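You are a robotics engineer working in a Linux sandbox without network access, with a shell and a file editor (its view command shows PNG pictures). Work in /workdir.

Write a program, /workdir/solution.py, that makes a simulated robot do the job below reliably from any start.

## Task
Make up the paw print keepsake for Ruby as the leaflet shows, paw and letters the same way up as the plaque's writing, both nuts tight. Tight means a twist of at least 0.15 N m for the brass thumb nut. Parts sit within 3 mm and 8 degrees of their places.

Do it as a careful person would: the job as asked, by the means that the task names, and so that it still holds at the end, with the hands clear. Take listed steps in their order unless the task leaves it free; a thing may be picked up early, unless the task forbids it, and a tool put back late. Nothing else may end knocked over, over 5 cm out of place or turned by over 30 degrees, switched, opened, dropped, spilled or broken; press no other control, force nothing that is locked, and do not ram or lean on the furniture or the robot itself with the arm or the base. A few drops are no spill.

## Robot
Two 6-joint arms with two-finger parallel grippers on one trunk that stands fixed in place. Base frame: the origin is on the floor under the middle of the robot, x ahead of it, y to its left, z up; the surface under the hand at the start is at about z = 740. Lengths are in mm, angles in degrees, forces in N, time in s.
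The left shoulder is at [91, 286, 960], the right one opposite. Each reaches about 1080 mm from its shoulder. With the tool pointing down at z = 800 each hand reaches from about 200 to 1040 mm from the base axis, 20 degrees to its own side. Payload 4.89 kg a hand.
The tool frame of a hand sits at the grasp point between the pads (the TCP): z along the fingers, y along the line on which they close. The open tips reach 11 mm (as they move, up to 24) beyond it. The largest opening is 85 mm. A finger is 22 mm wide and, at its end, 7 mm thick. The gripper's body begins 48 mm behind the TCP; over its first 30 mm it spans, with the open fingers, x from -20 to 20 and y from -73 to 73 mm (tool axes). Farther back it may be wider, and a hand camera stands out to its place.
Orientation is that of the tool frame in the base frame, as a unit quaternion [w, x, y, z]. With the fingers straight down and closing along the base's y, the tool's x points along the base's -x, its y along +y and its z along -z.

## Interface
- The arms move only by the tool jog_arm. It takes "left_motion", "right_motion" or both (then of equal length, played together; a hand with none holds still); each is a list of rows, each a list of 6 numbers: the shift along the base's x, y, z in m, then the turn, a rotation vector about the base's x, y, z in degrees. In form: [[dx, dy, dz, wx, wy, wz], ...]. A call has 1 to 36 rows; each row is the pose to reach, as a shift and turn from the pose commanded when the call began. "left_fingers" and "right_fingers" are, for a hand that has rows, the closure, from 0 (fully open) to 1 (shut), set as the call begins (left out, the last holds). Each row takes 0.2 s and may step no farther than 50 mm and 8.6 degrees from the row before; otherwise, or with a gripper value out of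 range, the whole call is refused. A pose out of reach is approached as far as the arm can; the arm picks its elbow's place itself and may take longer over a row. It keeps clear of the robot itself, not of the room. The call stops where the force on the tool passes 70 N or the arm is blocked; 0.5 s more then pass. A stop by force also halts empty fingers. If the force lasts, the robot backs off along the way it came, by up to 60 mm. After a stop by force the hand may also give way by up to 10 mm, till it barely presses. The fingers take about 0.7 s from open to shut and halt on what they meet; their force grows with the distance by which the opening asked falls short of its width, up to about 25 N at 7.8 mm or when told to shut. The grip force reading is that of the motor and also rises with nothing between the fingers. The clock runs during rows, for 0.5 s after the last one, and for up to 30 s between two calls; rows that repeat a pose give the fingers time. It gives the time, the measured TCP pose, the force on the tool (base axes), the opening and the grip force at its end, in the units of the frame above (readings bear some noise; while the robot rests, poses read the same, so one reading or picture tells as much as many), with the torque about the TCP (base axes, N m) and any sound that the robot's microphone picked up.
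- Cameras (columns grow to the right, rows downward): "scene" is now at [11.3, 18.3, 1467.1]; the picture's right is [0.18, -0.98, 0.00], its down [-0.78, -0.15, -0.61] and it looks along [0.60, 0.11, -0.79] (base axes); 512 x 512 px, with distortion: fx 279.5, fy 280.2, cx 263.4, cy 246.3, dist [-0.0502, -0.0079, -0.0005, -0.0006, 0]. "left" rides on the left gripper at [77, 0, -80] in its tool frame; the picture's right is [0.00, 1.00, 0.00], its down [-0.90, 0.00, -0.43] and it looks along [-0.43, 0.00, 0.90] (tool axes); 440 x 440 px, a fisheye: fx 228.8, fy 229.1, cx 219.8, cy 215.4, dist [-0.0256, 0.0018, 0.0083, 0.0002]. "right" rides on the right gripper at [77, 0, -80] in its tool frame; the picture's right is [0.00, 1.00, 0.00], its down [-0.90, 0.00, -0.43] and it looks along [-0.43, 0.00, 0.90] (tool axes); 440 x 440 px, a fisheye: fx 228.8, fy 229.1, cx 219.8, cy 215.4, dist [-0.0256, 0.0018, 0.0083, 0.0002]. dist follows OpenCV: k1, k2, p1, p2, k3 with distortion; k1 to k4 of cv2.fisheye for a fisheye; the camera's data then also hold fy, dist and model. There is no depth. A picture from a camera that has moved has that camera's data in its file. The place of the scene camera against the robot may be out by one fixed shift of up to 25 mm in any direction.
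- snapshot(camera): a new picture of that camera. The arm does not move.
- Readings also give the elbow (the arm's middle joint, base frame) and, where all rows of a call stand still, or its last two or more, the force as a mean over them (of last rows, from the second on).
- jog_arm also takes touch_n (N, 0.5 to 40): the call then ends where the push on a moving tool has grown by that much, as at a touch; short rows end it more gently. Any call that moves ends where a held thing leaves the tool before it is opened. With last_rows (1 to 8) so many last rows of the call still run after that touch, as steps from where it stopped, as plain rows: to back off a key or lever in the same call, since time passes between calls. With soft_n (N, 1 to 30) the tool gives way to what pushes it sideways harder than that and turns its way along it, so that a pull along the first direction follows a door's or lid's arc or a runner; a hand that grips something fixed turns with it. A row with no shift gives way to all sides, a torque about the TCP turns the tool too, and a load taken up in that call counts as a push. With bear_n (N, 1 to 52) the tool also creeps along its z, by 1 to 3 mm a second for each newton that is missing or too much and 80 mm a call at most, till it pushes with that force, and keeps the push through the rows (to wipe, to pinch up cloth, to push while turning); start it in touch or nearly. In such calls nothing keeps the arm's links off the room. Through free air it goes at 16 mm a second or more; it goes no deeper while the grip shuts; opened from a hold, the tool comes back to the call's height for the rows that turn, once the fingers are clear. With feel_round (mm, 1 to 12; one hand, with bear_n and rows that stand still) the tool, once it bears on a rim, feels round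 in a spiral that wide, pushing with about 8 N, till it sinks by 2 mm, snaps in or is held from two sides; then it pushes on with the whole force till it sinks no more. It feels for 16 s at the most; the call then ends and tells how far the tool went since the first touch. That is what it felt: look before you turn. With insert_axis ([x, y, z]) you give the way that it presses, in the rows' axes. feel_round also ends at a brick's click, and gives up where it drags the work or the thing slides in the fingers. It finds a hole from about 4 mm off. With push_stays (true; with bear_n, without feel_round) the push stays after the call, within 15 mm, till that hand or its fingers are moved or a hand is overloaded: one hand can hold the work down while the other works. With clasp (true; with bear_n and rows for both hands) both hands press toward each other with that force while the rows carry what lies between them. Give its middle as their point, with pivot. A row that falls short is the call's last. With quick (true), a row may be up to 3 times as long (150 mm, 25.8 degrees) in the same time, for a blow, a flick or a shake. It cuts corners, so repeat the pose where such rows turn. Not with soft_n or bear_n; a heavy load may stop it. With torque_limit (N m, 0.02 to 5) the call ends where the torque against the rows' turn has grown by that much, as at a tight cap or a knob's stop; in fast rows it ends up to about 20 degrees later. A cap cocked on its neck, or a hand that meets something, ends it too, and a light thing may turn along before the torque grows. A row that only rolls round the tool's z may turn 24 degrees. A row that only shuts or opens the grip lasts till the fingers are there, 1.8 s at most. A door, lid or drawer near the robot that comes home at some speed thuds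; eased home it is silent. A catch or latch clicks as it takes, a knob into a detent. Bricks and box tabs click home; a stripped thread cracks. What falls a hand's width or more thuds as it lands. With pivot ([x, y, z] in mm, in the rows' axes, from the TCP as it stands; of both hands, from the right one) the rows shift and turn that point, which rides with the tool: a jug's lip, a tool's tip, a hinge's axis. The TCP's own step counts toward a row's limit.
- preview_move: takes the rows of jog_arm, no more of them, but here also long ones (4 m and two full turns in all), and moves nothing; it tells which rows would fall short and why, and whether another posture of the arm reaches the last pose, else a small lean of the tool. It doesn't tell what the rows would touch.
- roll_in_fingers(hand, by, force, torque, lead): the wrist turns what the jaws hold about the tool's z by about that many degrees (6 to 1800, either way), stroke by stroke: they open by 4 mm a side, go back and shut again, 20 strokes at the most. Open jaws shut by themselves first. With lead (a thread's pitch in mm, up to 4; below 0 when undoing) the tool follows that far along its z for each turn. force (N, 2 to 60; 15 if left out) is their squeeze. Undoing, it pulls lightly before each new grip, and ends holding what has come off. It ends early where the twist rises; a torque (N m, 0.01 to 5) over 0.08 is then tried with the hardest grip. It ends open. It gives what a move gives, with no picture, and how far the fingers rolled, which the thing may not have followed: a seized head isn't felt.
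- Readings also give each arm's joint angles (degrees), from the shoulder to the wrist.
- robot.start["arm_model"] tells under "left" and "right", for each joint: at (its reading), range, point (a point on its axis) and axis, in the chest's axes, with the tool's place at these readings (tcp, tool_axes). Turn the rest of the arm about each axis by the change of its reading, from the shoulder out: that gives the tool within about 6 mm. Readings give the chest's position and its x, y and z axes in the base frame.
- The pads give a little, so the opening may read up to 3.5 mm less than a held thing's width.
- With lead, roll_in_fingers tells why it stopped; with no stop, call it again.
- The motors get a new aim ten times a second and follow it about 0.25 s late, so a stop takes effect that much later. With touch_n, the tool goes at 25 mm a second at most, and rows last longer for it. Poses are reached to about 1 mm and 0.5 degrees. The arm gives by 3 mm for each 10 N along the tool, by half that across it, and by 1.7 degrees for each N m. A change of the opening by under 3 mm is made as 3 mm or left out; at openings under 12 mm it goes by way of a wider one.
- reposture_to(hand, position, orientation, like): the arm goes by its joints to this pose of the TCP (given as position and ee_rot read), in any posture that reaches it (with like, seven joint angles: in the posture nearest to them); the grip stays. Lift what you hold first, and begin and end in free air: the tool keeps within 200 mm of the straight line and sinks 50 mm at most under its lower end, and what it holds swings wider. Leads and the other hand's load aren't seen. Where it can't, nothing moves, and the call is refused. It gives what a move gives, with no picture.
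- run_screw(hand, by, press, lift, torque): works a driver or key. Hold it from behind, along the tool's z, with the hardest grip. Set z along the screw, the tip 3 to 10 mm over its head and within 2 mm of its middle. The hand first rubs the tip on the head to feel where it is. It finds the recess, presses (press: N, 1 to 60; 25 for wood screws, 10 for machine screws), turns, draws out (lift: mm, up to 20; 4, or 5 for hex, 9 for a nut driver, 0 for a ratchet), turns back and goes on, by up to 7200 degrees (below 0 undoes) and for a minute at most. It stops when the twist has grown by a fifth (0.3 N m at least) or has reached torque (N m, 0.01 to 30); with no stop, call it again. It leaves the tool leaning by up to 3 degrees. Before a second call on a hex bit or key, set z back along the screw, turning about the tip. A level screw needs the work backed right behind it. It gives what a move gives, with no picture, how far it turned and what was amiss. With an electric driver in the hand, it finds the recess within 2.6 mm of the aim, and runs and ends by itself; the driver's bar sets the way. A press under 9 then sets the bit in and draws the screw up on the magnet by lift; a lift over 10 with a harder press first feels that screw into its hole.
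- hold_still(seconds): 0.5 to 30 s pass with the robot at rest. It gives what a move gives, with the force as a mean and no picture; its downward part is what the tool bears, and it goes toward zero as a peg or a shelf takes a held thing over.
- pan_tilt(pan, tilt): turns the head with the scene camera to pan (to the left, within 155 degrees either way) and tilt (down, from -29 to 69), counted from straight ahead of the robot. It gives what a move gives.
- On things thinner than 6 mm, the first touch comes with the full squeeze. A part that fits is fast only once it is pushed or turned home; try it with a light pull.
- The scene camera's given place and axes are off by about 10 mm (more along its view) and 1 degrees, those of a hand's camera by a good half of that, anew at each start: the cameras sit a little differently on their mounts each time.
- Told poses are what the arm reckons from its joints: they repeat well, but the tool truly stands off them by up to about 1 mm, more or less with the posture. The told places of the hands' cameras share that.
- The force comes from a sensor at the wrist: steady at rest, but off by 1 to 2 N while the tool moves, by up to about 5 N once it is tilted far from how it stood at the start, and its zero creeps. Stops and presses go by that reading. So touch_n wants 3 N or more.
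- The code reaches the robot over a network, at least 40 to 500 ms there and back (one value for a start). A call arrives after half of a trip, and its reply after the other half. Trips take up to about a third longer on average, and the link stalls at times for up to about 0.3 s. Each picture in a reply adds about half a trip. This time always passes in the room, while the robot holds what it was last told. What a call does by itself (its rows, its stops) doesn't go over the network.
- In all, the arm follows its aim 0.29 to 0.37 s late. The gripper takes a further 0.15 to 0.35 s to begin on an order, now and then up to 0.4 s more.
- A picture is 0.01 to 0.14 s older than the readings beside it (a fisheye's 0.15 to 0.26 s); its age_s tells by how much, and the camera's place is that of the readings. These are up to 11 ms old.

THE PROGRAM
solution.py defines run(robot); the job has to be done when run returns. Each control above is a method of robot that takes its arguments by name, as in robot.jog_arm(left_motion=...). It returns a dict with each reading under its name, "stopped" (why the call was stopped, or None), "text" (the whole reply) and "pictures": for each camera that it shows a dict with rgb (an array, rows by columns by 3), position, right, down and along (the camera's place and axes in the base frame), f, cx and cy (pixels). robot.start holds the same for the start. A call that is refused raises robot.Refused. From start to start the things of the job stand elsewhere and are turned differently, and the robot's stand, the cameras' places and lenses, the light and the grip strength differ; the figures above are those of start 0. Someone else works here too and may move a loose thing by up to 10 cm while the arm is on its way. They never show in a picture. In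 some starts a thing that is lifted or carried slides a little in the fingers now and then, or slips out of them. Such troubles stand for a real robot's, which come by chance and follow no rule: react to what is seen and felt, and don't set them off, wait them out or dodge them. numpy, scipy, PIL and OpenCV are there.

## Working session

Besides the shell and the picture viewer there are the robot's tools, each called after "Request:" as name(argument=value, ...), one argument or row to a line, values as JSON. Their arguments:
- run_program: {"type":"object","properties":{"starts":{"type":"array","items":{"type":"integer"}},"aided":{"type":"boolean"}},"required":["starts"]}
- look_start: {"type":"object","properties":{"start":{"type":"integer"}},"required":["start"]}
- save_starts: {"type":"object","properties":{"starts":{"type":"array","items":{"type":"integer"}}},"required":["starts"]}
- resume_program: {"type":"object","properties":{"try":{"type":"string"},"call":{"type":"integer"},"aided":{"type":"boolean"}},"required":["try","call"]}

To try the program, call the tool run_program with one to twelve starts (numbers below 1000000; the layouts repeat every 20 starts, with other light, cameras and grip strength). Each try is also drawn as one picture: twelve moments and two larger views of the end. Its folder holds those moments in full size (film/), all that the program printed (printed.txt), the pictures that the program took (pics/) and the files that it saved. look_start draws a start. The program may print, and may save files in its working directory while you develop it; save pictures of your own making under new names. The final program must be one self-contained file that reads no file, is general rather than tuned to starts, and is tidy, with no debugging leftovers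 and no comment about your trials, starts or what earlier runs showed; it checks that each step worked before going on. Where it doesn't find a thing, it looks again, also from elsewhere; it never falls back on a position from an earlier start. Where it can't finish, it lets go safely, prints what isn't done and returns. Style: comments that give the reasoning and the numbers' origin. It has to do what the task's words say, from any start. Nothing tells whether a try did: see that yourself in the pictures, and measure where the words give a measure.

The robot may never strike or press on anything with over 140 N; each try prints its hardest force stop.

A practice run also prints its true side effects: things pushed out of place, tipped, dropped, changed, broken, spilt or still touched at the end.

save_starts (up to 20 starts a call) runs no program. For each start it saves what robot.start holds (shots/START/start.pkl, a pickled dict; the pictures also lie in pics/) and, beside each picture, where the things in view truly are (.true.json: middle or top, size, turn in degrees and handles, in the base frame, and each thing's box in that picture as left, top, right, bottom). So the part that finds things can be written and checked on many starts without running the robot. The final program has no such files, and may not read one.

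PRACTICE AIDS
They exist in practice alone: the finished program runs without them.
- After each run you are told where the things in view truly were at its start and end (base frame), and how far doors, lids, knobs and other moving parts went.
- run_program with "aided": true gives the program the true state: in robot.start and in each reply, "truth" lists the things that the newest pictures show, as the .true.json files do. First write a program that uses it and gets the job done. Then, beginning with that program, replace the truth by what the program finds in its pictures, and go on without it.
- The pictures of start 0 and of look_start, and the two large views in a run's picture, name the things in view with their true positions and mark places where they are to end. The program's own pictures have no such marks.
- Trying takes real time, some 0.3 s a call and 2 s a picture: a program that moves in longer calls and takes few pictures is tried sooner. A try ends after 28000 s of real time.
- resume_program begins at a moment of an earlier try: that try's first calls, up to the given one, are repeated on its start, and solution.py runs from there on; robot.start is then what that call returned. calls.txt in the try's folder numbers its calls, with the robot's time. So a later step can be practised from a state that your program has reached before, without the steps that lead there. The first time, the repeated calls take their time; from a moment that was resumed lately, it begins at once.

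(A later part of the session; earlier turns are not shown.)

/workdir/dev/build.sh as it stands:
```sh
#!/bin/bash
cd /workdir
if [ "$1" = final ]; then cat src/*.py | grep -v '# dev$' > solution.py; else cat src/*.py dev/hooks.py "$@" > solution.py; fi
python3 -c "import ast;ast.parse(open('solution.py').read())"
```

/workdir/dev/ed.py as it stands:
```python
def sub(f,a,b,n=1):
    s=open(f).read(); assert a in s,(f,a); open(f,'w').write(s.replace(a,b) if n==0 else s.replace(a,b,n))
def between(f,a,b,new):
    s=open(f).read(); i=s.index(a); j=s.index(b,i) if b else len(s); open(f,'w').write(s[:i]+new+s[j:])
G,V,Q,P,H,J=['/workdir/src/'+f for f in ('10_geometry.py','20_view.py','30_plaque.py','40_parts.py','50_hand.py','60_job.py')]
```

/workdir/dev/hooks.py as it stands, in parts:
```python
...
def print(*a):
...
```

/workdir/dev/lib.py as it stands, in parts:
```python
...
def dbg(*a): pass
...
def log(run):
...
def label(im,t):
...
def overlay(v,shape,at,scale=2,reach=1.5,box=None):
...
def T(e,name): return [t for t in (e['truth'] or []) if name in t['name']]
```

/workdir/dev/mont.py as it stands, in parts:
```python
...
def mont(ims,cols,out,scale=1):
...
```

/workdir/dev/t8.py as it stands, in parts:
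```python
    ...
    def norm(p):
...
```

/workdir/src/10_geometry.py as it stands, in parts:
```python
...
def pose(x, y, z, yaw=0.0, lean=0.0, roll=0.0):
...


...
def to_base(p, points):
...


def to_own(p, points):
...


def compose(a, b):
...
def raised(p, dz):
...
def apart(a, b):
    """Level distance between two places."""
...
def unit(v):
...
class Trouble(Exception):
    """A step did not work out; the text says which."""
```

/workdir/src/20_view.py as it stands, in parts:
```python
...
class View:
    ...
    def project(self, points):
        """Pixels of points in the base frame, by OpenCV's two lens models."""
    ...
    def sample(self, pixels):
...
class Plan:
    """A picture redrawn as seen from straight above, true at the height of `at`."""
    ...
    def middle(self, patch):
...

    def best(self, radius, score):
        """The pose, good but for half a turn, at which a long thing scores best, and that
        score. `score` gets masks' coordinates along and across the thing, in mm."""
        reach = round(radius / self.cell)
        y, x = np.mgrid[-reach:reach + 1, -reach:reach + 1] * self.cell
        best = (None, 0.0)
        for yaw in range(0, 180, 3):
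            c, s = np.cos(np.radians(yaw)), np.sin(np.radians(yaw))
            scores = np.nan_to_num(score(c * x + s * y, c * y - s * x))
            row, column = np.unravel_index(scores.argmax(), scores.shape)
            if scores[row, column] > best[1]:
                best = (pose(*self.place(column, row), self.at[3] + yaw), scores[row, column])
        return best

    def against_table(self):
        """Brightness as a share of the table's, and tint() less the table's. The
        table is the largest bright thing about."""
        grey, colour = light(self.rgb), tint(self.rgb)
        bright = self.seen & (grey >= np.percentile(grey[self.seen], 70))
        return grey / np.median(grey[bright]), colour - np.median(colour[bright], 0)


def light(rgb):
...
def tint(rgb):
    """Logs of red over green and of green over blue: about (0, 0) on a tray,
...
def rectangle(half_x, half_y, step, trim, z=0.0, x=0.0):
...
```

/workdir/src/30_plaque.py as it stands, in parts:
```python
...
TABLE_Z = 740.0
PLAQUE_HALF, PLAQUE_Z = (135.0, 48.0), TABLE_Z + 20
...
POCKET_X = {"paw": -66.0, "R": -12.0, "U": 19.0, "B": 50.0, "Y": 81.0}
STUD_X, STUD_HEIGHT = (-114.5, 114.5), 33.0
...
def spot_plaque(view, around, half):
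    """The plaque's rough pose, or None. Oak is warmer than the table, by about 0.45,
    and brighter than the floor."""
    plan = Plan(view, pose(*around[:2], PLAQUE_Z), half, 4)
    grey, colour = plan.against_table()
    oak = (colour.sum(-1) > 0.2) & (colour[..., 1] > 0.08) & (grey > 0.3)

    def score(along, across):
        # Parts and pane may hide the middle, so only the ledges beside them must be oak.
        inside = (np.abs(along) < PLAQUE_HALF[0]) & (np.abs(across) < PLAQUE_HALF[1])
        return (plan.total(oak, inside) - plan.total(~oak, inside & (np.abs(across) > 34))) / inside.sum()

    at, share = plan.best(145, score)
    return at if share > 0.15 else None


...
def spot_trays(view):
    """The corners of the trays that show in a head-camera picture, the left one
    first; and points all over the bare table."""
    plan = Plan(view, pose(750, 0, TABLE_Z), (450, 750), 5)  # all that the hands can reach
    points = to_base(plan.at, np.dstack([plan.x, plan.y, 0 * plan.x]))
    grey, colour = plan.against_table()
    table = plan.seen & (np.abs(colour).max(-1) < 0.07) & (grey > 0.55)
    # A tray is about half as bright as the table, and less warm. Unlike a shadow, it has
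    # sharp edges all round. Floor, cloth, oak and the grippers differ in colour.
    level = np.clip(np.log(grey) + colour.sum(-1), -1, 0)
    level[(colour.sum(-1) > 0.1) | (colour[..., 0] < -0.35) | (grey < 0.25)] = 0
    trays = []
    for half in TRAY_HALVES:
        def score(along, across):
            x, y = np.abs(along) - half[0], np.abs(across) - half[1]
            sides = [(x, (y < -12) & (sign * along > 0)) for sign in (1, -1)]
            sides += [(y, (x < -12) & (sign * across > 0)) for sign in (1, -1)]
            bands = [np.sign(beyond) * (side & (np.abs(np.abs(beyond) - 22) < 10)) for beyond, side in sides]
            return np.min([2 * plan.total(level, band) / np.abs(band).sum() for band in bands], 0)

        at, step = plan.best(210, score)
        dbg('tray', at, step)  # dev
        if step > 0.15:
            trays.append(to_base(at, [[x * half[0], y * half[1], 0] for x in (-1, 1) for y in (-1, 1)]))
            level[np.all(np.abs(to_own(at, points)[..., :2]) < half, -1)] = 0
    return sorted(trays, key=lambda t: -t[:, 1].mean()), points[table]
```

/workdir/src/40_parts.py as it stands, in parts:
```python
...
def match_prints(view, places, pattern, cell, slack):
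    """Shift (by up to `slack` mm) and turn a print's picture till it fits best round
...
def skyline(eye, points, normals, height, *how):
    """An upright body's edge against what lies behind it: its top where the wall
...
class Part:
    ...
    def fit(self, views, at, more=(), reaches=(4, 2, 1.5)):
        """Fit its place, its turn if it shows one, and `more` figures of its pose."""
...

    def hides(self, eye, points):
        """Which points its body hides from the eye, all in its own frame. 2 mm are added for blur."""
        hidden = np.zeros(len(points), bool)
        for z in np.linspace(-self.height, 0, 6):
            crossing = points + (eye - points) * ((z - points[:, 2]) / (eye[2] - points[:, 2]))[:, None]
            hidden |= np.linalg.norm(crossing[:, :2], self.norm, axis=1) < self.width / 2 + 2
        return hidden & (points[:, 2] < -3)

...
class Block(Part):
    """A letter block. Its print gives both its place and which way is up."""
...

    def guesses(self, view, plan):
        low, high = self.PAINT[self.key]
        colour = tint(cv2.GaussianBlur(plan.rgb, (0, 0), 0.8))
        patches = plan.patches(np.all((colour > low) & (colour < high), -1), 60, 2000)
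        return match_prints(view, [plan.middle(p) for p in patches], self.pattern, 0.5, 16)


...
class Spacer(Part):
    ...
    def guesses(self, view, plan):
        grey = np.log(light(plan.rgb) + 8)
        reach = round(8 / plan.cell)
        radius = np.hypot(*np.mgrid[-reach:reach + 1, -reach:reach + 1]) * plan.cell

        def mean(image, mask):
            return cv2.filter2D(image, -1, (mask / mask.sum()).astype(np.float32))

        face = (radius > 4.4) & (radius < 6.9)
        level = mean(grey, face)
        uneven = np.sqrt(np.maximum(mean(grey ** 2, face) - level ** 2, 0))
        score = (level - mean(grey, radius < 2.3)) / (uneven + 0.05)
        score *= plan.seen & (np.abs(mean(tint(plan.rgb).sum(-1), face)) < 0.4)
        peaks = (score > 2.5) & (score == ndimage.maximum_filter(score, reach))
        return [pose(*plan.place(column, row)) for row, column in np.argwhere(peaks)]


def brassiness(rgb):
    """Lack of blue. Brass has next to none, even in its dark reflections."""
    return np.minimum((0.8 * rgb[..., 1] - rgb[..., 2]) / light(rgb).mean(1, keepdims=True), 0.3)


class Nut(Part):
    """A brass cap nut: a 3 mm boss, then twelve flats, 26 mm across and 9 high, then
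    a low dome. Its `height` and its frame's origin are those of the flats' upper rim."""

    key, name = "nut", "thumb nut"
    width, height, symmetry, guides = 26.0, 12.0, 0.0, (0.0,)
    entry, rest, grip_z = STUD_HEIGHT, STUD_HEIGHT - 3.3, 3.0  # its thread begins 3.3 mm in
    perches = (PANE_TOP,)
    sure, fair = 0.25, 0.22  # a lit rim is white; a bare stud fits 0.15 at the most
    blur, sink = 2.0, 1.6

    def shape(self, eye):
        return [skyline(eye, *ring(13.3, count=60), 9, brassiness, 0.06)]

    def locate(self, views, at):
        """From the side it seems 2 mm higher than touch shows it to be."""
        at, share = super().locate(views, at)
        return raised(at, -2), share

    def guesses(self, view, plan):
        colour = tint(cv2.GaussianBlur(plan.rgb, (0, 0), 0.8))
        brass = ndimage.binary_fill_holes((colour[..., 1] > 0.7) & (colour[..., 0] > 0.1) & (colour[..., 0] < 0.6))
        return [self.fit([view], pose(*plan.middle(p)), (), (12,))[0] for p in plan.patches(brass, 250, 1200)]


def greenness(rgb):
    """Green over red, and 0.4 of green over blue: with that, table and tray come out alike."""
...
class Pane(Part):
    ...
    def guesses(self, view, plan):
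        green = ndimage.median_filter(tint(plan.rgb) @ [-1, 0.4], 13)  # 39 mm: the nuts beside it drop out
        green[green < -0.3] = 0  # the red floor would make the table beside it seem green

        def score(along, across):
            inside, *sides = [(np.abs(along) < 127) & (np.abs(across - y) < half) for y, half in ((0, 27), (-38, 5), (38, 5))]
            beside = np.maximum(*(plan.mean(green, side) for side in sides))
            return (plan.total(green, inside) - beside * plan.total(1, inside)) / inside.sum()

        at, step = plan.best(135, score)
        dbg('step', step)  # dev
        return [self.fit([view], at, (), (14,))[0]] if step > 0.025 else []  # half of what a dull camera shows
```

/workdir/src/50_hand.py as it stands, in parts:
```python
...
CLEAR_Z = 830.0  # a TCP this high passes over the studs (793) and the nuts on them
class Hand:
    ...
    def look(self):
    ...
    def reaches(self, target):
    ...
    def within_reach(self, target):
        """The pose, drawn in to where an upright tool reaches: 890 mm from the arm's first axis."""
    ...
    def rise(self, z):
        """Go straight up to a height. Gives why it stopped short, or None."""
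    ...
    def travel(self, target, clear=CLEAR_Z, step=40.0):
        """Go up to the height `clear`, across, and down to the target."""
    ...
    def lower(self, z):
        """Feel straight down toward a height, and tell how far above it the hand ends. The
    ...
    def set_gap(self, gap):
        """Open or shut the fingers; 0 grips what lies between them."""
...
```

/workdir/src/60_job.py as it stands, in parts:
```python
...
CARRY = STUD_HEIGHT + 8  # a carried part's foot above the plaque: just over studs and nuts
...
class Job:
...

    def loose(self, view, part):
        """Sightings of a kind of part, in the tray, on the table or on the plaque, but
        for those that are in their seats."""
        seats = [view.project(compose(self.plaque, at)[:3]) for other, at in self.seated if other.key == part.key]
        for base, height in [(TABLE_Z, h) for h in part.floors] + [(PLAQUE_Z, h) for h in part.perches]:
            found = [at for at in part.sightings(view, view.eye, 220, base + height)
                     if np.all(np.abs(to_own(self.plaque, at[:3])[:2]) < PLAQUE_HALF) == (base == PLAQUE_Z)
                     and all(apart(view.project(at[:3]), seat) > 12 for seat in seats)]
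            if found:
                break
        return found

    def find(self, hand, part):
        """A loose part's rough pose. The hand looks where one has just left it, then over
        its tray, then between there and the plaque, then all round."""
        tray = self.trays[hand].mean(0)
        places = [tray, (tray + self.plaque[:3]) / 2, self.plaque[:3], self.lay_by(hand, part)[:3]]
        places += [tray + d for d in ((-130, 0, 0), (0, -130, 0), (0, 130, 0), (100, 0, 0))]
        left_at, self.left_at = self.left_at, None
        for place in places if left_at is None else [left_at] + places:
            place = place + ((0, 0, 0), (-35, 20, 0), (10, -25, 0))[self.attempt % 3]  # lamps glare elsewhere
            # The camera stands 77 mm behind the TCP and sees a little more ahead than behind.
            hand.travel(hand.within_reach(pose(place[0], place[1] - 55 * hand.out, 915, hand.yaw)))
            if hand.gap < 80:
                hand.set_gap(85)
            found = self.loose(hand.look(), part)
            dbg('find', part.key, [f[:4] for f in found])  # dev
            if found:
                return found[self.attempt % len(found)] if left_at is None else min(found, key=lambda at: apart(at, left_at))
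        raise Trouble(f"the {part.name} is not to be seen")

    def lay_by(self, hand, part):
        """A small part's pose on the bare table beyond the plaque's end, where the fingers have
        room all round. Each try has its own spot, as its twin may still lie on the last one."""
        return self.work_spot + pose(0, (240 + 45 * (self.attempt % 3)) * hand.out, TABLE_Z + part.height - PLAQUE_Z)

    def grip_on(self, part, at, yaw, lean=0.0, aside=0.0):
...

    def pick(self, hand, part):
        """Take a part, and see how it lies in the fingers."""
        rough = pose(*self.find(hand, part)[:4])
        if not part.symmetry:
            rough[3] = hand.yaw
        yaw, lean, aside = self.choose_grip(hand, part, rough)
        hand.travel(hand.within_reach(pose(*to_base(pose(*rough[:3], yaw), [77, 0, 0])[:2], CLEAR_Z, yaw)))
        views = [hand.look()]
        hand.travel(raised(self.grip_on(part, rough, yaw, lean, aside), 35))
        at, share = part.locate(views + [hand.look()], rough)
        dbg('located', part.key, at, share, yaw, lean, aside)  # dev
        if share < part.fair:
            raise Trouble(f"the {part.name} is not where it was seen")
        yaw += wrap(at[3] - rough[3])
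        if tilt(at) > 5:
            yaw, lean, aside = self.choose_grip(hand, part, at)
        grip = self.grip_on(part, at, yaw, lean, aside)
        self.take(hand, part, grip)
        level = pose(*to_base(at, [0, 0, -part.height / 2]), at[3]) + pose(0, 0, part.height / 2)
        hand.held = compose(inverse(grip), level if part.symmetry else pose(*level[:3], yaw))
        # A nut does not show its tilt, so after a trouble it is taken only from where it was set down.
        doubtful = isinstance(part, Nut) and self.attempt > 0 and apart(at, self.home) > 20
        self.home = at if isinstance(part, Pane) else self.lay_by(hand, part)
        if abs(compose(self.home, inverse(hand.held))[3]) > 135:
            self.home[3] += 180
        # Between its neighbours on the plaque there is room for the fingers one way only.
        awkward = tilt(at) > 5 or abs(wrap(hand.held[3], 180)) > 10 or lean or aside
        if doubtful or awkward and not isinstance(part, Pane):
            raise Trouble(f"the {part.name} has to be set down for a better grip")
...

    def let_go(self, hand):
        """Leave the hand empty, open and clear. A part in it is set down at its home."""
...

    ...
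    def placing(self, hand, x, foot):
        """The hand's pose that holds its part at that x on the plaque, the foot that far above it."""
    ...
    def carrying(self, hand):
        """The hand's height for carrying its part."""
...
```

View /workdir/tmp/m.png

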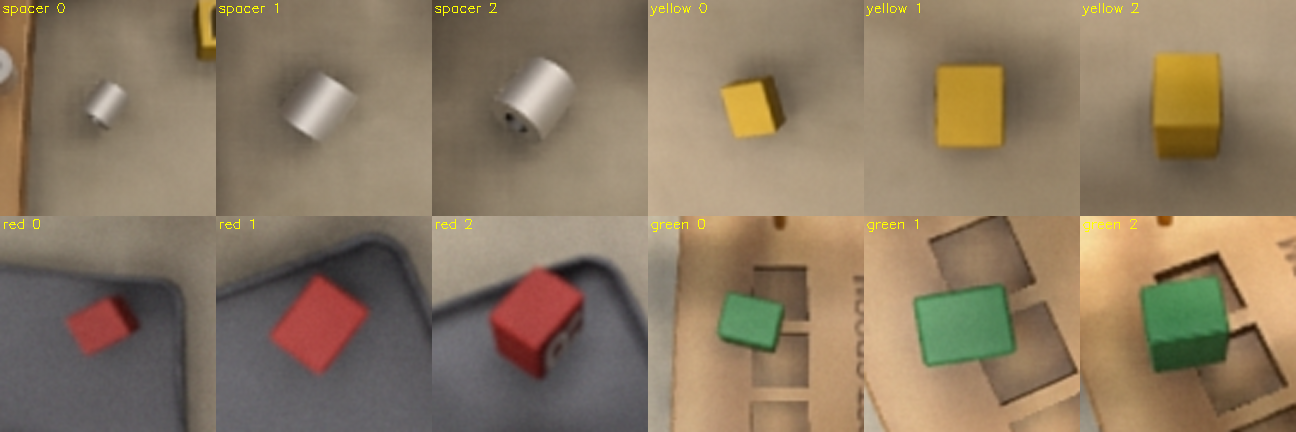

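```bash
cd /workdir; python3 - <<'E'
exec(open('dev/ed.py').read())
between(V,'    def best(self, radius, score):','    def against_table','''    def peaks(self, radius, score, least):
        """The poses, good but for half a turn, at which a long thing scores over `least` and better
        than anywhere near, the best first. `score` gets masks' coordinates along and across it, in mm."""
        reach = round(radius / self.cell)
        y, x = np.mgrid[-reach:reach + 1, -reach:reach + 1] * self.cell
        best, yaws = np.zeros(self.x.shape), np.zeros(self.x.shape)
        for yaw in range(0, 180, 3):
            c, s = np.cos(np.radians(yaw)), np.sin(np.radians(yaw))
            scores = np.nan_to_num(score(c * x + s * y, c * y - s * x))
            yaws[scores > best] = yaw
            best = np.maximum(best, scores)
        spots = np.argwhere((best > least) & (best == ndimage.maximum_filter(best, 2 * reach + 1)))
        self.scores = sorted((best[tuple(spot)] for spot in spots), reverse=True)  # dev
        return [pose(*self.place(column, row), self.at[3] + yaws[row, column])
                for row, column in sorted(spots, key=lambda spot: -best[tuple(spot)])]

''')
sub(Q,'''    at, share = plan.best(145, score)
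    return at if share > 0.15 else None
''','''    return next(iter(plan.peaks(145, score, 0.15)), None)
''')
sub(Q,'''        at, step = plan.best(210, score)
        dbg('tray', at, step)  # dev
        if step > 0.15:
''','''        for at in plan.peaks(210, score, 0.15)[:1]:
''')
sub(P,'''        at, step = plan.best(135, score)
        dbg('step', step)  # dev
        return [self.fit([view], at, (), (14,))[0]] if step > 0.025 else []  # half of what a dull camera shows
''','''        places = plan.peaks(135, score, 0.025)  # half of what a dull camera shows
        return [self.fit([view], at, (), (14,))[0] for at in places[:1]]
''')
sub(P,'''    def guesses(self, view, plan):
        low, high = self.PAINT[self.key]
        colour = tint(cv2.GaussianBlur(plan.rgb, (0, 0), 0.8))
        patches = plan.patches(np.all((colour > low) & (colour < high), -1), 60, 2000)
        return match_prints(view, [plan.middle(p) for p in patches], self.pattern, 0.5, 16)
''','''    def painted(self, plan):
        """The middles of the patches that have its colour."""
        low, high = self.PAINT[self.key]
        colour = tint(cv2.GaussianBlur(plan.rgb, (0, 0), 0.8))
        return [plan.middle(p) for p in plan.patches(np.all((colour > low) & (colour < high), -1), 60, 2000)]

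    def guesses(self, view, plan):
        return match_prints(view, self.painted(plan), self.pattern, 0.5, 16)

    def toppled(self):
        return ToppledBlock(self.key)


def sameness(rgb):
    """Nearness to the colour at the start of each line, whatever the brightness."""
    colour = rgb / light(rgb)[..., None]
    return -np.linalg.norm(colour - colour[:, :4].mean(1, keepdims=True), axis=-1)


class ToppledBlock(Block):
    """A letter block on its side, its print toward +x or -x."""

    height, symmetry, turns, tilts, perches = Block.width, 180.0, (0,), (), (0.0,)

    def shape(self, eye):
        return [skyline(eye, *rectangle(Block.height / 2, self.width / 2, 1.5, 2), self.height, sameness, 0.06)]

    def guesses(self, view, plan):
        # Its walls show too, so a patch's middle is the place at half its height.
        places = [p + (p - view.eye) * [1, 1, 0] * self.height / 2 / (view.eye[2] - p[2]) for p in self.painted(plan)]
        return [max((self.fit([view], pose(*place, yaw), (), (6, 3, 1.5)) for yaw in range(0, 180, 30)), key=lambda f: f[1])[0]
                for place in places]

    def faces_camera(self, view, at):
        """Whether its upper face is the wall toward the camera: the print makes that one uneven."""
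        y, z = np.mgrid[-8:9, -20:-3]
        x = np.sign(to_own(at, view.eye)[0]) * Block.height / 2 + 0 * y
        uneven = np.log(light(view.sample(view.project(to_base(at, np.dstack([x, y, z]))))) + 8).std()
        dbg('uneven', uneven)  # dev
        return uneven > 0.18
''')
sub(P,'''        return [pose(*plan.place(column, row)) for row, column in np.argwhere(peaks)]
''','''        return [pose(*plan.place(column, row)) for row, column in np.argwhere(peaks)]

    def toppled(self):
        return ToppledSpacer()


class ToppledSpacer(Spacer):
    """A spacer on its side, along x. It shows as a white stripe between grey flanks. Its
    height does not show, so the fingertips go to where they pass its axis on tray and table alike."""

    symmetry, turns, floors, grip_z = 180.0, (0,), (0.0,), 5.5

    def sightings(self, view, around, half, floor):
        plan = Plan(view, pose(*around[:2], floor + self.height), (half, half), self.cell)
        white = np.log(plan.rgb[..., 2] + 8)  # table and oak have least of blue

        def score(along, across):
            stripe = (np.abs(along) < 7) & (np.abs(across) < 2.5)
            flanks = [(np.abs(along) < 7) & (np.abs(across - y) < 1.5) for y in (-7, 7)]
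            ends = [(np.abs(along - x) < 2) & (np.abs(across) < 2.5) for x in (-11, 11)]
            halves = [stripe & (sign * along > 3) for sign in (1, -1)]
            return np.min([plan.mean(white, m) for m in halves], 0) - np.max([plan.mean(white, m) for m in flanks + ends], 0)

        found = plan.peaks(14, score, 0.08)
        self.scores = plan.scores  # dev
        return found

    def locate(self, views, at):
        found = self.sightings(views[0], at, 25, at[2] - self.height)
        return (found[0], 1.0) if found else (at, 0.0)

    def faces_camera(self, view, at):
        return True  # either end may be its upper one
''')
sub(P,'''    def hides(self, eye, points):
        """Which points its body''','''    def toppled(self):
        """The same part as it shows on its side, if it can lie so."""
        return None

    def hides(self, eye, points):
        """Which points its body''')
between(J,'    def loose(','    def lay_by(','''    def loose(self, view, part):
        """Sightings of a kind of part, in the tray, on the table or on the plaque, but
        for those of what is in its seat."""
        seats = [(view.project(compose(self.plaque, at)[:3]), other) for other, at in self.seated if other.key != "pane"]
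        found = []
        for base, height in [(TABLE_Z, h) for h in part.floors] + [(PLAQUE_Z, h) for h in part.perches]:
            found += [at for at in part.sightings(view, view.eye, 220, base + height)
                      if np.all(np.abs(to_own(self.plaque, at[:3])[:2]) < PLAQUE_HALF) == (base == PLAQUE_Z)
                      and all(apart(view.project(at[:3]), seat) > other.width / 2 for seat, other in seats)]
            if found:
                break
        return found

    def find(self, hand, part):
        """A loose part, upright or toppled, and its rough pose. The hand looks where one has
        just left it, then over its tray, then between there and the plaque, then all round."""
        tray = self.trays[hand].mean(0)
        places = [tray, (tray + self.plaque[:3]) / 2, self.plaque[:3], self.lay_by(hand, part)[:3]]
        places += [tray + d for d in ((-130, 0, 0), (0, -130, 0), (0, 130, 0), (100, 0, 0))]
        left_at, self.left_at = self.left_at, None
        for place in places if left_at is None else [left_at] + places:
            place = place + ((0, 0, 0), (-35, 20, 0), (10, -25, 0))[self.attempt % 3]  # lamps glare elsewhere
            # The camera stands 77 mm behind the TCP and sees a little more ahead than behind.
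            hand.travel(hand.within_reach(pose(place[0], place[1] - 55 * hand.out, 915, hand.yaw)))
            if hand.gap < 80:
                hand.set_gap(85)
            view, toppled = hand.look(), part.toppled()
            found = [(part, at) for at in self.loose(view, part)]
            if toppled and (left_at is not None or not found):
                found += [(toppled, at) for at in self.loose(view, toppled) if all(apart(at, f[1]) > 15 for f in found)]
            dbg('find', part.key, [(type(k).__name__, f[:4]) for k, f in found])  # dev
            if found:
                return found[self.attempt % len(found)] if left_at is None else min(found, key=lambda f: apart(f[1], left_at))
        raise Trouble(f"the {part.name} is not to be seen")

''')
E
cat > dev/t34.py <<'E'
from lib import *
import time
for run,i,name in [('034_start213',80,'spacer'),('037_start305',64,'spacer'),('037_start305',66,'spacer')]:
    L=log(run)
    for k in range(3 if i==80 else 1):
        e=L[i+k]; v=V(e); t=[t for t in T(e,name) if t['tilt']>60][0]; c=np.array(t['centre'],float)
        s=ToppledSpacer(); t0=time.time(); f=s.sightings(v,v.eye,220,740 if c[2]<760 else 760)
        print(run,i+k,c,round(time.time()-t0,1),[(round(apart(a,c)),int(a[3]),round(float(x),2)) for a,x in zip(f,s.scores)][:12])
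for run in sorted(glob.glob('runs/034*')):
    L=log(os.path.basename(run))
    import re
    for l in open(run+'/dbg.txt'):
        m=re.search(r'DROP ([RUBY]) (\d+) \[(.*)\] (\S+) 90 ',l)
        if not m: continue
        i=int(m[2]); c=np.array(eval(m[3])); b=ToppledBlock(m[1]); v=[V(L[i+k]) for k in range(3)]
        f=b.sightings(v[0],v[0].eye,220,744 if c[2]<765 else 760)
        if not f: print(run[5:],m[1],c,'none'); continue
        at,sh=b.locate(v[1:],f[0]); print(run[5:],m[1],c,len(f),f[0][:4],at[:4],round(sh,2))
E
python3 dev/t34.py
```

```text
034_start213 80 [661.  41. 747.] 5.3 [(93, 81, 0.75), (128, 21, 0.56), (56, 33, 0.52), (1, 60, 0.51), (177, 90, 0.48), (84, 114, 0.46), (58, 30, 0.35), (102, 141, 0.33), (151, 114, 0.16), (96, 165, 0.16), (87, 141, 0.15), (168, 51, 0.12)]
034_start213 81 [661.  41. 747.] 5.3 [(58, 45, 0.74), (95, 105, 0.64), (118, 21, 0.54), (0, 54, 0.5), (178, 126, 0.42), (100, 141, 0.27), (97, 12, 0.19), (94, 120, 0.17), (59, 21, 0.16), (253, 87, 0.13), (99, 108, 0.1), (235, 78, 0.1)]
034_start213 82 [661.  41. 747.] 5.4 [(147, 51, 0.69), (66, 30, 0.68), (2, 60, 0.58), (100, 75, 0.55), (88, 114, 0.44), (66, 90, 0.31), (98, 168, 0.29), (115, 150, 0.26), (151, 144, 0.24), (129, 117, 0.23), (87, 144, 0.16), (73, 54, 0.1)]
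037_start305 64 [591. -98. 767.] 5.3 [(186, 90, 0.76), (1, 111, 0.64), (135, 114, 0.64), (76, 120, 0.48), (186, 123, 0.42), (108, 126, 0.39), (192, 120, 0.25), (142, 60, 0.24), (159, 153, 0.24), (45, 135, 0.23), (267, 93, 0.2), (250, 153, 0.2)]
037_start305 66 [591. -98. 767.] 5.4 [(109, 42, 0.73), (2, 111, 0.58), (76, 120, 0.57), (180, 42, 0.46), (84, 111, 0.43), (45, 0, 0.27), (28, 33, 0.23), (123, 45, 0.19), (185, 57, 0.16), (109, 27, 0.15), (26, 45, 0.13), (143, 126, 0.13)]
034_start211 U [724. 225. 752.] 1 [723.16 224.85 768.   194.51] [723.8  225.29 762.64 193.9 ] 0.76
034_start211 B [692. 101. 752.] none
034_start213 R [765. 193. 756.] 1 [765.79 194.46 768.   122.56] [764.8  194.68 769.43 117.02] 0.59
034_start213 Y [706. 154. 752.] none
034_start219 R [684. 237. 752.] 1 [431.58  28.74 768.    79.09] [431.58  28.74 768.    79.09] 0.0
034_start219 Y [830. 370. 756.] 1 [832.11 370.06 768.     1.31] [830.62 368.56 767.24   4.44] 0.7
034_start220 U [702. 336. 752.] 1 [701.78 336.06 768.    72.55] [702.64 337.04 763.28  71.37] 0.72
034_start220 B [565.   3. 772.] none
034_start223 U [613.  80. 769.] 2 [ 843.3  -165.14  784.     92.21] [ 843.3  -165.14  784.     92.21] 0.0
```

```bash
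cd /workdir; cat > dev/t35.py <<'E'
from lib import *
import re
ims=[]
for run in sorted(glob.glob('runs/034*')):
    L=log(os.path.basename(run))
    for l in open(run+'/dbg.txt'):
        m=re.search(r'DROP ([RUBY]) (\d+) \[(.*)\] (\S+) 90 ',l)
        if not m: continue
        i=int(m[2]); c=np.array(eval(m[3])); b=ToppledBlock(m[1]); v=[V(L[i+k]) for k in range(3)]
        z=768 if c[2]<765 else 784
        g=b.guesses(v[0],Plan(v[0],pose(*v[0].eye[:2],z),(220,220),1.0)); g=[a for a in g if apart(a,c)<30]
        if not g: print('noguess',run,m[1]); continue
        a,s=b.fit(v[:1],g[0],(),(6,4,3,1.5)); at,sh=b.locate(v[1:],a)
        print(m[1],c,a[:4],round(s,2),at[:4],round(sh,2))
        ims+=[overlay(v[0],b.shape,a,4,box=27),overlay(v[2],b.shape,at,3,box=36)]
mont(ims,6,'tmp/m.png',1.0)
for run,i in [('034_start213',80),('034_start213',81),('037_start305',64),('037_start305',66)]:
    e=log(run)[i]; v=V(e); c=np.array([t for t in T(e,'spacer') if t['tilt']>60][0]['centre'],float)
    a=ToppledSpacer().sightings(v,c,20,c[2]-7)[0]; p=Plan(v,a,(5,12),2)
    print(np.round(100*tint(p.rgb.mean(1)).T).astype(int),np.round(light(p.rgb).mean(1)).astype(int))
E
python3 dev/t35.py
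```

```text
U [724. 225. 752.] [723.16 224.85 768.   194.51] 0.65 [723.8  225.29 762.64 193.9 ] 0.76
B [692. 101. 752.] [694.58  99.5  768.    64.14] 0.59 [694.48 101.05 768.    63.35] 0.0
R [765. 193. 756.] [765.79 194.46 768.   122.56] 0.72 [764.8  194.68 769.43 117.02] 0.59
Y [706. 154. 752.] [705.68 158.65 768.    23.92] 0.59 [707.33 158.58 762.41  25.11] 0.46
R [684. 237. 752.] [684.11 236.7  768.   -17.53] 0.59 [683.84 237.22 762.89 -12.73] 0.61
Y [830. 370. 756.] [832.11 370.06 768.     1.31] 0.61 [830.62 368.56 767.24   4.44] 0.7
U [702. 336. 752.] [701.78 336.06 768.    72.55] 0.72 [702.64 337.04 763.28  71.37] 0.72
B [565.   3. 772.] [566.17   3.07 784.    68.25] 0.46 [565.51   3.17 785.54  76.46] 0.5
U [613.  80. 769.] [614.13  82.49 784.   151.94] 0.63 [614.11  82.34 781.45 152.11] 0.43
[[10 11 10  9  7  6  4  4  6  8 11 10 11]
 [18 18 17 13  9  6  5  5  6  9 14 17 18]] [119 115 110 113 133 166 198 193 154 114  98 106 106]
[[ 9  9 10  8  6  5  4  4  6  9 11 10 11]
 [17 17 17 12  8  6  4  4  6  9 14 17 17]] [136 127 123 130 148 180 207 187 137 101  86  86  92]
[[19 19 18 14  5  2  0  0  4  6 12 18 21]
 [28 28 26 17  8  5  3  3  7 10 18 26 29]] [140 137 135 133 161 200 221 225 187 133 100 120 124]
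[[24 22 14  7  4  2  1  1  3  8 18 24 26]
 [38 30 17 10  6  4  3  4  6 12 27 38 40]] [102 102 125 159 198 222 237 241 214 157 148 155 155]
```

View /workdir/tmp/m.png

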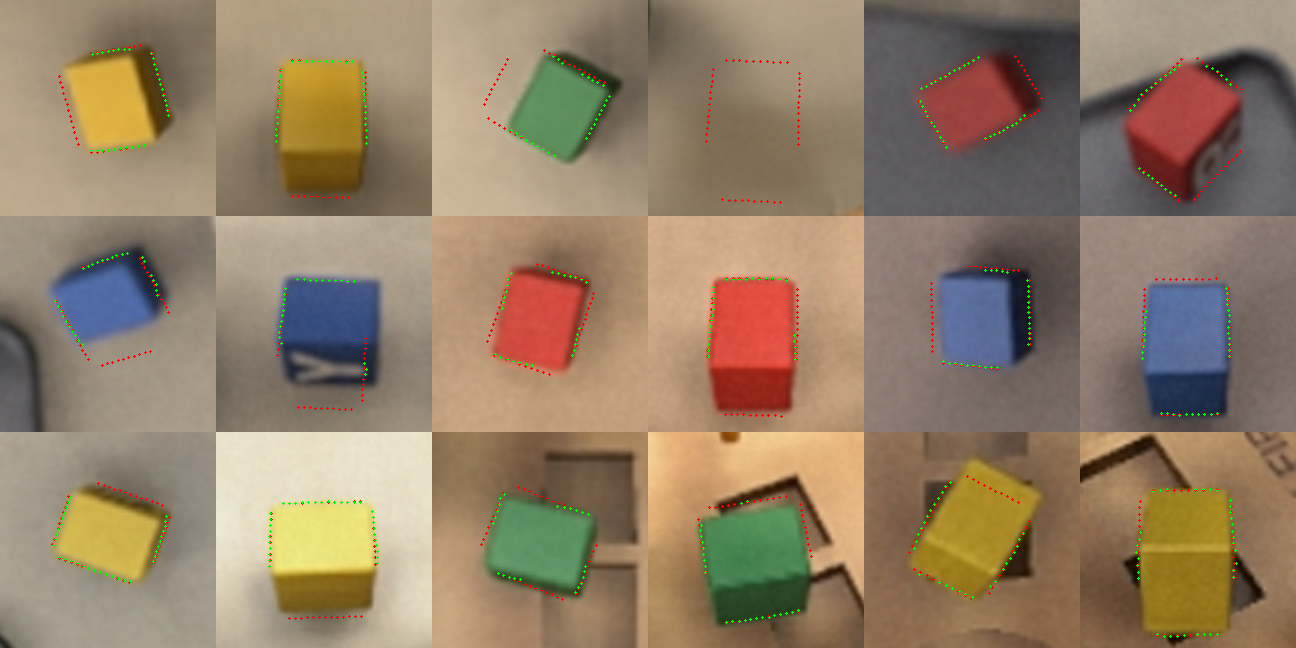

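```bash
cd /workdir; python3 - <<'E'
exec(open('dev/ed.py').read())
sub(P,'''    """A letter block on its side, its print toward +x or -x."""''','''    """A letter block on its side, its print toward +x or -x. Without the raised print
    it is 18 mm deep; its rounded edges take up to 0.5 mm off the outline."""''')
sub(P,"*rectangle(Block.height / 2, self.width / 2, 1.5, 2), self.height, sameness, 0.06)]","*rectangle(8.7, 11.6, 1.5, 2, -0.5), self.height - 2, sameness, 0.06)]")
sub(P,'''        white = np.log(plan.rgb[..., 2] + 8)  # table and oak have least of blue
''','''        white = np.log(plan.rgb[..., 2] + 8)  # table and oak have least of blue
        coloured = np.abs(tint(cv2.GaussianBlur(plan.rgb, (0, 0), 0.8)) - 0.04).max(-1) > 0.2
''')
sub(P,'''            return np.min([plan.mean(white, m) for m in halves], 0) - np.max([plan.mean(white, m) for m in flanks + ends], 0)

        found = plan.peaks(14, score, 0.08)
''','''            step = np.min([plan.mean(white, m) for m in halves], 0) - np.max([plan.mean(white, m) for m in flanks + ends], 0)
            return step * (plan.mean(coloured, (np.abs(along) < 7) & (np.abs(across) < 5.5)) < 0.1)

        found = plan.peaks(14, score, 0.15)
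''')
E
python3 dev/t34.py; python3 dev/t35.py | head -9
```

```text
034_start213 80 [661.  41. 747.] 6.1 [(1, 60, 0.51), (47, 90, 0.51), (177, 90, 0.48), (84, 114, 0.46), (102, 141, 0.33), (151, 114, 0.16), (117, 144, 0.15)]
034_start213 81 [661.  41. 747.] 6.0 [(58, 90, 0.73), (0, 54, 0.5), (100, 141, 0.5), (83, 105, 0.47), (178, 126, 0.42), (100, 141, 0.27), (114, 105, 0.16)]
034_start213 82 [661.  41. 747.] 5.5 [(65, 27, 0.65), (2, 60, 0.58), (100, 75, 0.55), (88, 114, 0.44), (115, 150, 0.26), (151, 144, 0.24), (129, 117, 0.23)]
037_start305 64 [591. -98. 767.] 5.2 [(1, 111, 0.64), (190, 117, 0.56), (193, 72, 0.46), (186, 123, 0.42), (142, 60, 0.24), (159, 153, 0.24)]
037_start305 66 [591. -98. 767.] 5.6 [(2, 111, 0.58), (180, 42, 0.46), (84, 153, 0.3)]
034_start211 U [724. 225. 752.] 1 [722.33 224.86 768.    13.14] [724.53 225.86 764.38  13.57] 0.5
034_start211 B [692. 101. 752.] none
034_start213 R [765. 193. 756.] 1 [766.71 193.95 768.   122.4 ] [766.05 195.3  771.77 119.09] 0.52
034_start213 Y [706. 154. 752.] 1 [706.23 154.01 768.   114.6 ] [706.51 155.69 764.41 114.41] 0.55
034_start219 R [684. 237. 752.] 1 [684.17 236.67 768.   -11.34] [683.65 238.09 765.18 -10.16] 0.5
034_start219 Y [830. 370. 756.] 1 [831.06 370.3  768.     2.13] [829.69 370.38 769.09   4.42] 0.5
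034_start220 U [702. 336. 752.] 1 [702.1  336.84 768.    72.67] [702.99 337.92 766.68  71.84] 0.61
034_start220 B [565.   3. 772.] 1 [566.02   3.14 784.    76.95] [566.19   4.4  785.09  76.17] 0.7
034_start223 U [613.  80. 769.] none
U [724. 225. 752.] [722.33 224.86 768.    13.14] 0.93 [724.53 225.86 764.38  13.57] 0.5
B [692. 101. 752.] [689.8   99.74 768.   -26.28] 0.5 [691.23 100.64 768.   -25.75] 0.0
R [765. 193. 756.] [766.71 193.95 768.   122.4 ] 0.75 [766.05 195.3  771.77 119.09] 0.52
Y [706. 154. 752.] [706.23 154.01 768.   114.6 ] 0.66 [706.51 155.69 764.41 114.41] 0.55
R [684. 237. 752.] [684.17 236.67 768.   -11.34] 1.0 [683.65 238.09 765.18 -10.16] 0.5
Y [830. 370. 756.] [831.06 370.3  768.     2.13] 1.0 [829.69 370.38 769.09   4.42] 0.5
U [702. 336. 752.] [702.1  336.84 768.    72.67] 0.7 [702.99 337.92 766.68  71.84] 0.61
B [565.   3. 772.] [566.02   3.14 784.    76.95] 1.0 [566.19   4.4  785.09  76.17] 0.7
U [613.  80. 769.] [615.34  82.65 784.   156.36] 0.52 [614.13  84.06 783.29 151.9 ] 0.34
```

```bash
cd /workdir; python3 - <<'E'
exec(open('dev/ed.py').read())
between(P,'def sameness(','class ToppledBlock','''def paintiness(rgb):
    """How much there is of the colour at the start of each line, less any shade of that at its end."""
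    inside, outside = unit(rgb[:, :4].mean(1)), unit(rgb[:, -4:].mean(1))
    paint = inside - outside * (inside * outside).sum(1, keepdims=True)
    return (rgb * paint[:, None]).sum(-1) / light(rgb).mean(1, keepdims=True)


''')
sub(P,"*rectangle(8.7, 11.6, 1.5, 2, -0.5), self.height - 2, sameness, 0.06)]","*rectangle(8.9, 11.9, 1.5, 2, -0.5), self.height - 1.5, paintiness, 0.02)]")
E
python3 dev/t35.py | head -9; cat > dev/t36.py <<'E'
from lib import *
ims=[]
for run,i in [('034_start213',80),('034_start213',81),('037_start305',64)]:
    e=log(run)[i]; v=V(e); c=np.array([t for t in T(e,'spacer') if t['tilt']>60][0]['centre'],float)
    s=ToppledSpacer(); f=s.sightings(v,v.eye,220,740 if c[2]<760 else 760)
    for a,x in list(zip(f,s.scores))[:6]: ims.append(label(Plan(v,a,(20,20),0.25).rgb,f'{apart(a,c):.0f} {x:.2f}'))
mont(ims,6,'tmp/m.png',1.0)
E
python3 dev/t36.py
```

```text
U [724. 225. 752.] [722.22 224.43 768.    14.93] 0.89 [724.31 225.42 763.75  14.15] 0.7
B [692. 101. 752.] [693.35 102.99 768.   -26.99] 0.5 [691.01 100.51 768.   -26.27] 0.0
R [765. 193. 756.] [766.23 194.23 768.   121.44] 0.86 [765.78 194.21 768.82 120.26] 0.7
Y [706. 154. 752.] [706.38 153.87 768.   114.44] 0.52 [706.98 155.42 764.34 115.45] 0.5
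R [684. 237. 752.] [684.36 236.72 768.   -11.31] 0.91 [683.81 237.91 765.08 -11.  ] 0.7
Y [830. 370. 756.] [831.04 369.84 768.     2.33] 0.77 [830.28 370.19 768.61   4.03] 0.75
U [702. 336. 752.] [701.93 336.7  768.    73.19] 0.84 [702.72 337.37 765.3   72.71] 0.7
B [565.   3. 772.] [567.06   2.72 784.    72.1 ] 0.55 [566.07   3.56 783.58  76.23] 0.77
U [613.  80. 769.] [614.48  82.6  784.   153.92] 0.57 [613.89  82.93 782.26 150.97] 0.5
```

View /workdir/tmp/m.png

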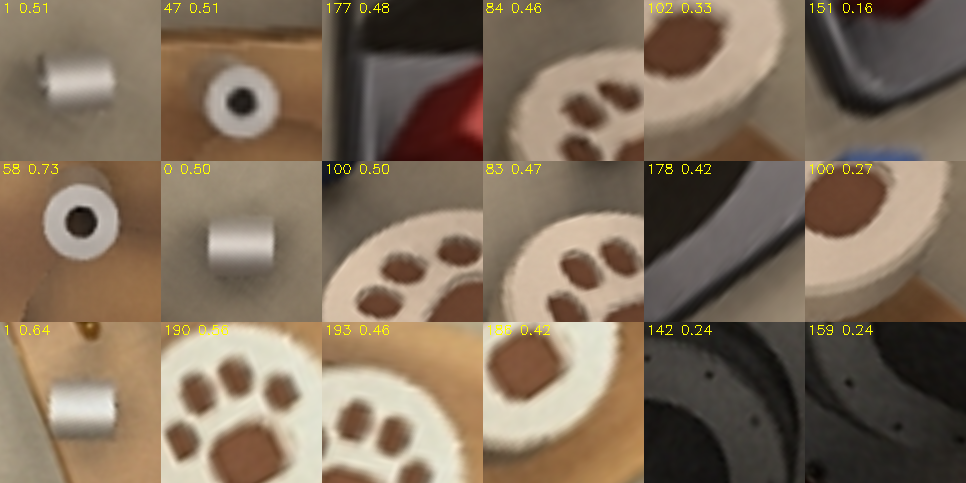

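```bash
cd /workdir; python3 - <<'E'
exec(open('dev/ed.py').read())
between(P,'    def sightings(self, view, around, half, floor):\n        plan = Plan(view, pose(*around[:2], floor + self.height), (half, half), self.cell)\n        white','    def locate(self, views, at):\n        found','''    def sightings(self, view, around, half, floor):
        plan = Plan(view, pose(*around[:2], floor + self.height), (half, half), 1.25)
        white = np.log(plan.rgb[..., 2] + 8)  # table and oak have least of blue

        def score(along, across):
            halves = [(np.abs(along - x) < 2) & (np.abs(across) < 2.5) for x in (-5, 5)]
            around = [(np.abs(along - x) < 2) & (np.abs(across) < 2.5) for x in (-11, 11)]
            around += [(np.abs(along) < 7) & (np.abs(across - y) < 1.5) for y in (-7, 7)]
            return np.min([plan.mean(white, m) for m in halves], 0) - np.max([plan.mean(white, m) for m in around], 0)

        def likely(at):
            """It is grey all over, about as bright as the table, and the same all along."""
            rgb = Plan(view, at, (6, 6), 1).rgb
            stripes = light(rgb).mean(1)
            self.scores.append(np.round([np.abs(tint(rgb.mean(1))).max(), stripes.max() / table, stripes.var() / light(rgb).var()], 2))  # dev
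            return np.abs(tint(rgb.mean(1))).max() < 0.3 and stripes.max() > 0.7 * table and stripes.var() > 0.8 * light(rgb).var()

        table = np.percentile(light(view.rgb), 85)
        self.scores = []  # dev
        self.peaks = plan.peaks(14, score, 0.12)  # dev
        self.steps = plan.scores  # dev
        return [at for at in self.peaks if likely(at)]  # dev
        return [at for at in plan.peaks(14, score, 0.12) if likely(at)]

''')
sub(P,"tilts, perches = Block.width, 180.0, (0,), (), (0.0,)\n","tilts, perches = Block.width, 180.0, (0,), (), (0.0,)\n    sure, fair = 0.45, 0.35\n")
between(J,'        seats = [(view.project','    def find(','''        def unseated(at):
            ray = unit(at[:3] - view.eye)
            return all(np.linalg.norm(np.cross(ray, to_base(self.plaque, seat[:3]) - view.eye)) > other.width / 2 + 2
                       for other, seat in self.seated if other.key != "pane")

        for base, height in [(TABLE_Z, h) for h in part.floors] + [(PLAQUE_Z, h) for h in part.perches]:
            found = [at for at in part.sightings(view, view.eye, 220, base + height) if unseated(at)
                     and np.all(np.abs(to_own(self.plaque, at[:3])[:2]) < PLAQUE_HALF) == (base == PLAQUE_Z)]
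            if found:
                break
        return found

''')
sub(J,'''    def pick(self, hand, part):
        """Take a part, and see how it lies in the fingers."""
        rough = pose(*self.find(hand, part)[:4])
''','''    def pick(self, hand, wanted):
        """Take a part, and see how it lies in the fingers."""
        part, rough = self.find(hand, wanted)
        rough = pose(*rough[:4])
''')
sub(J,'''        # A nut does not show its tilt''','''        if part is not wanted:
            self.home = self.upright(hand, lean)
            raise Trouble(f"the {part.name} lies on its side")
        # A nut does not show its tilt''')
sub(J,'''    def let_go(self, hand):''','''    def upright(self, hand, lean):
        """Where to set down the toppled part in the hand. The wrist tips over by 60 degrees, away
        from the plaque, which brings up the wall that faces the camera; the part tips over by itself
        past 45. If that is the wrong wall, it is only turned round for the next try."""
        view = hand.look()
        if hand.part.faces_camera(view, compose(view.hand, hand.held)):
            lean -= 60
        at = compose(pose(0, 0, 0, -hand.yaw, lean), hand.held)
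        return pose(*self.lay_by(hand, hand.part)[:3], *at[3:]) - pose(0, 0, 8)  # the touch ends the way down

    def let_go(self, hand):''')
E
cat > dev/nasty2.py <<'E'


RNG=np.random.default_rng(); COUNT={}
_pick=Job.pick
def nasty_pick(self,hand,part):
    _pick(self,hand,part)
    if not isinstance(part,(Block,Spacer)): return
    key=(part.key,len(self.seated)); COUNT[key]=COUNT.get(key,0)+1
    if COUNT[key]>(2 if part.key=='spacer' else 1): return
    x=POCKET_X.get(part.key,STUD_X[len(self.seated)%2==0])
    goal=self.placing(hand,x,CARRY); hand.rise(self.carrying(hand)); start=hand.aim
    f=RNG.choice([RNG.uniform(0,.3),RNG.uniform(.3,.8),RNG.uniform(.85,1)])
    p=start+f*(goal-start); p[3]=hand.yaw+RNG.uniform(-40,40); p[4]=-65
    p[2]=812 if f>0.7 else 800
    if not hand.reaches(raised(p,20)): p[3]=hand.yaw*0.5
    if not hand.reaches(raised(p,20)): COUNT[key]-=1; p[0]-=80
    hand.travel(pose(*p[:2],start[2],*p[3:]),start[2],25); hand.lower(p[2]-(0 if f>0.7 else 15)); hand.set_gap(hand.gap+8); hand.rise(CLEAR_Z)
    raise Trouble(f"INJECTED {key}")
Job.pick=nasty_pick
TRIES=16
_install=Job.install
def short_install(self,hand,part,x):
    if isinstance(part,Pane): raise SystemExit
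    _install(self,hand,part,x)
Job.install=short_install
_run2=run
def run(robot):
    try: _run2(robot)
    except SystemExit: print('reached the pane')
E
dev/build.sh dev/nasty2.py; sed -i "s/print(run,i+k,c,.*/print(run,i+k,round(time.time()-t0,1),[(round(apart(a,c)),round(float(x),2),*y.tolist()) for a,x,y in zip(s.peaks,s.steps,s.scores) if y[2]>0.6 and y[0]<0.4])/" dev/t34.py; python3 dev/t34.py | head -5
```

```text
034_start213 80 4.5 [(1, 0.5, 0.10999999940395355, 1.309999942779541, 0.9100000262260437), (152, 0.16, 0.10000000149011612, 0.6100000143051147, 0.800000011920929), (95, 0.15, 0.3799999952316284, 0.8399999737739563, 0.6399999856948853)]
034_start213 81 4.3 [(0, 0.49, 0.11999999731779099, 1.309999942779541, 1.0)]
034_start213 82 4.3 [(2, 0.57, 0.14000000059604645, 1.2899999618530273, 0.9700000286102295), (101, 0.56, 0.3400000035762787, 1.2100000381469727, 0.7099999785423279)]
037_start305 64 4.5 [(186, 0.72, 0.3700000047683716, 1.2300000190734863, 0.800000011920929), (1, 0.64, 0.20000000298023224, 1.2799999713897705, 0.949999988079071)]
037_start305 66 4.3 [(2, 0.58, 0.12999999523162842, 1.25, 0.9800000190734863)]
```

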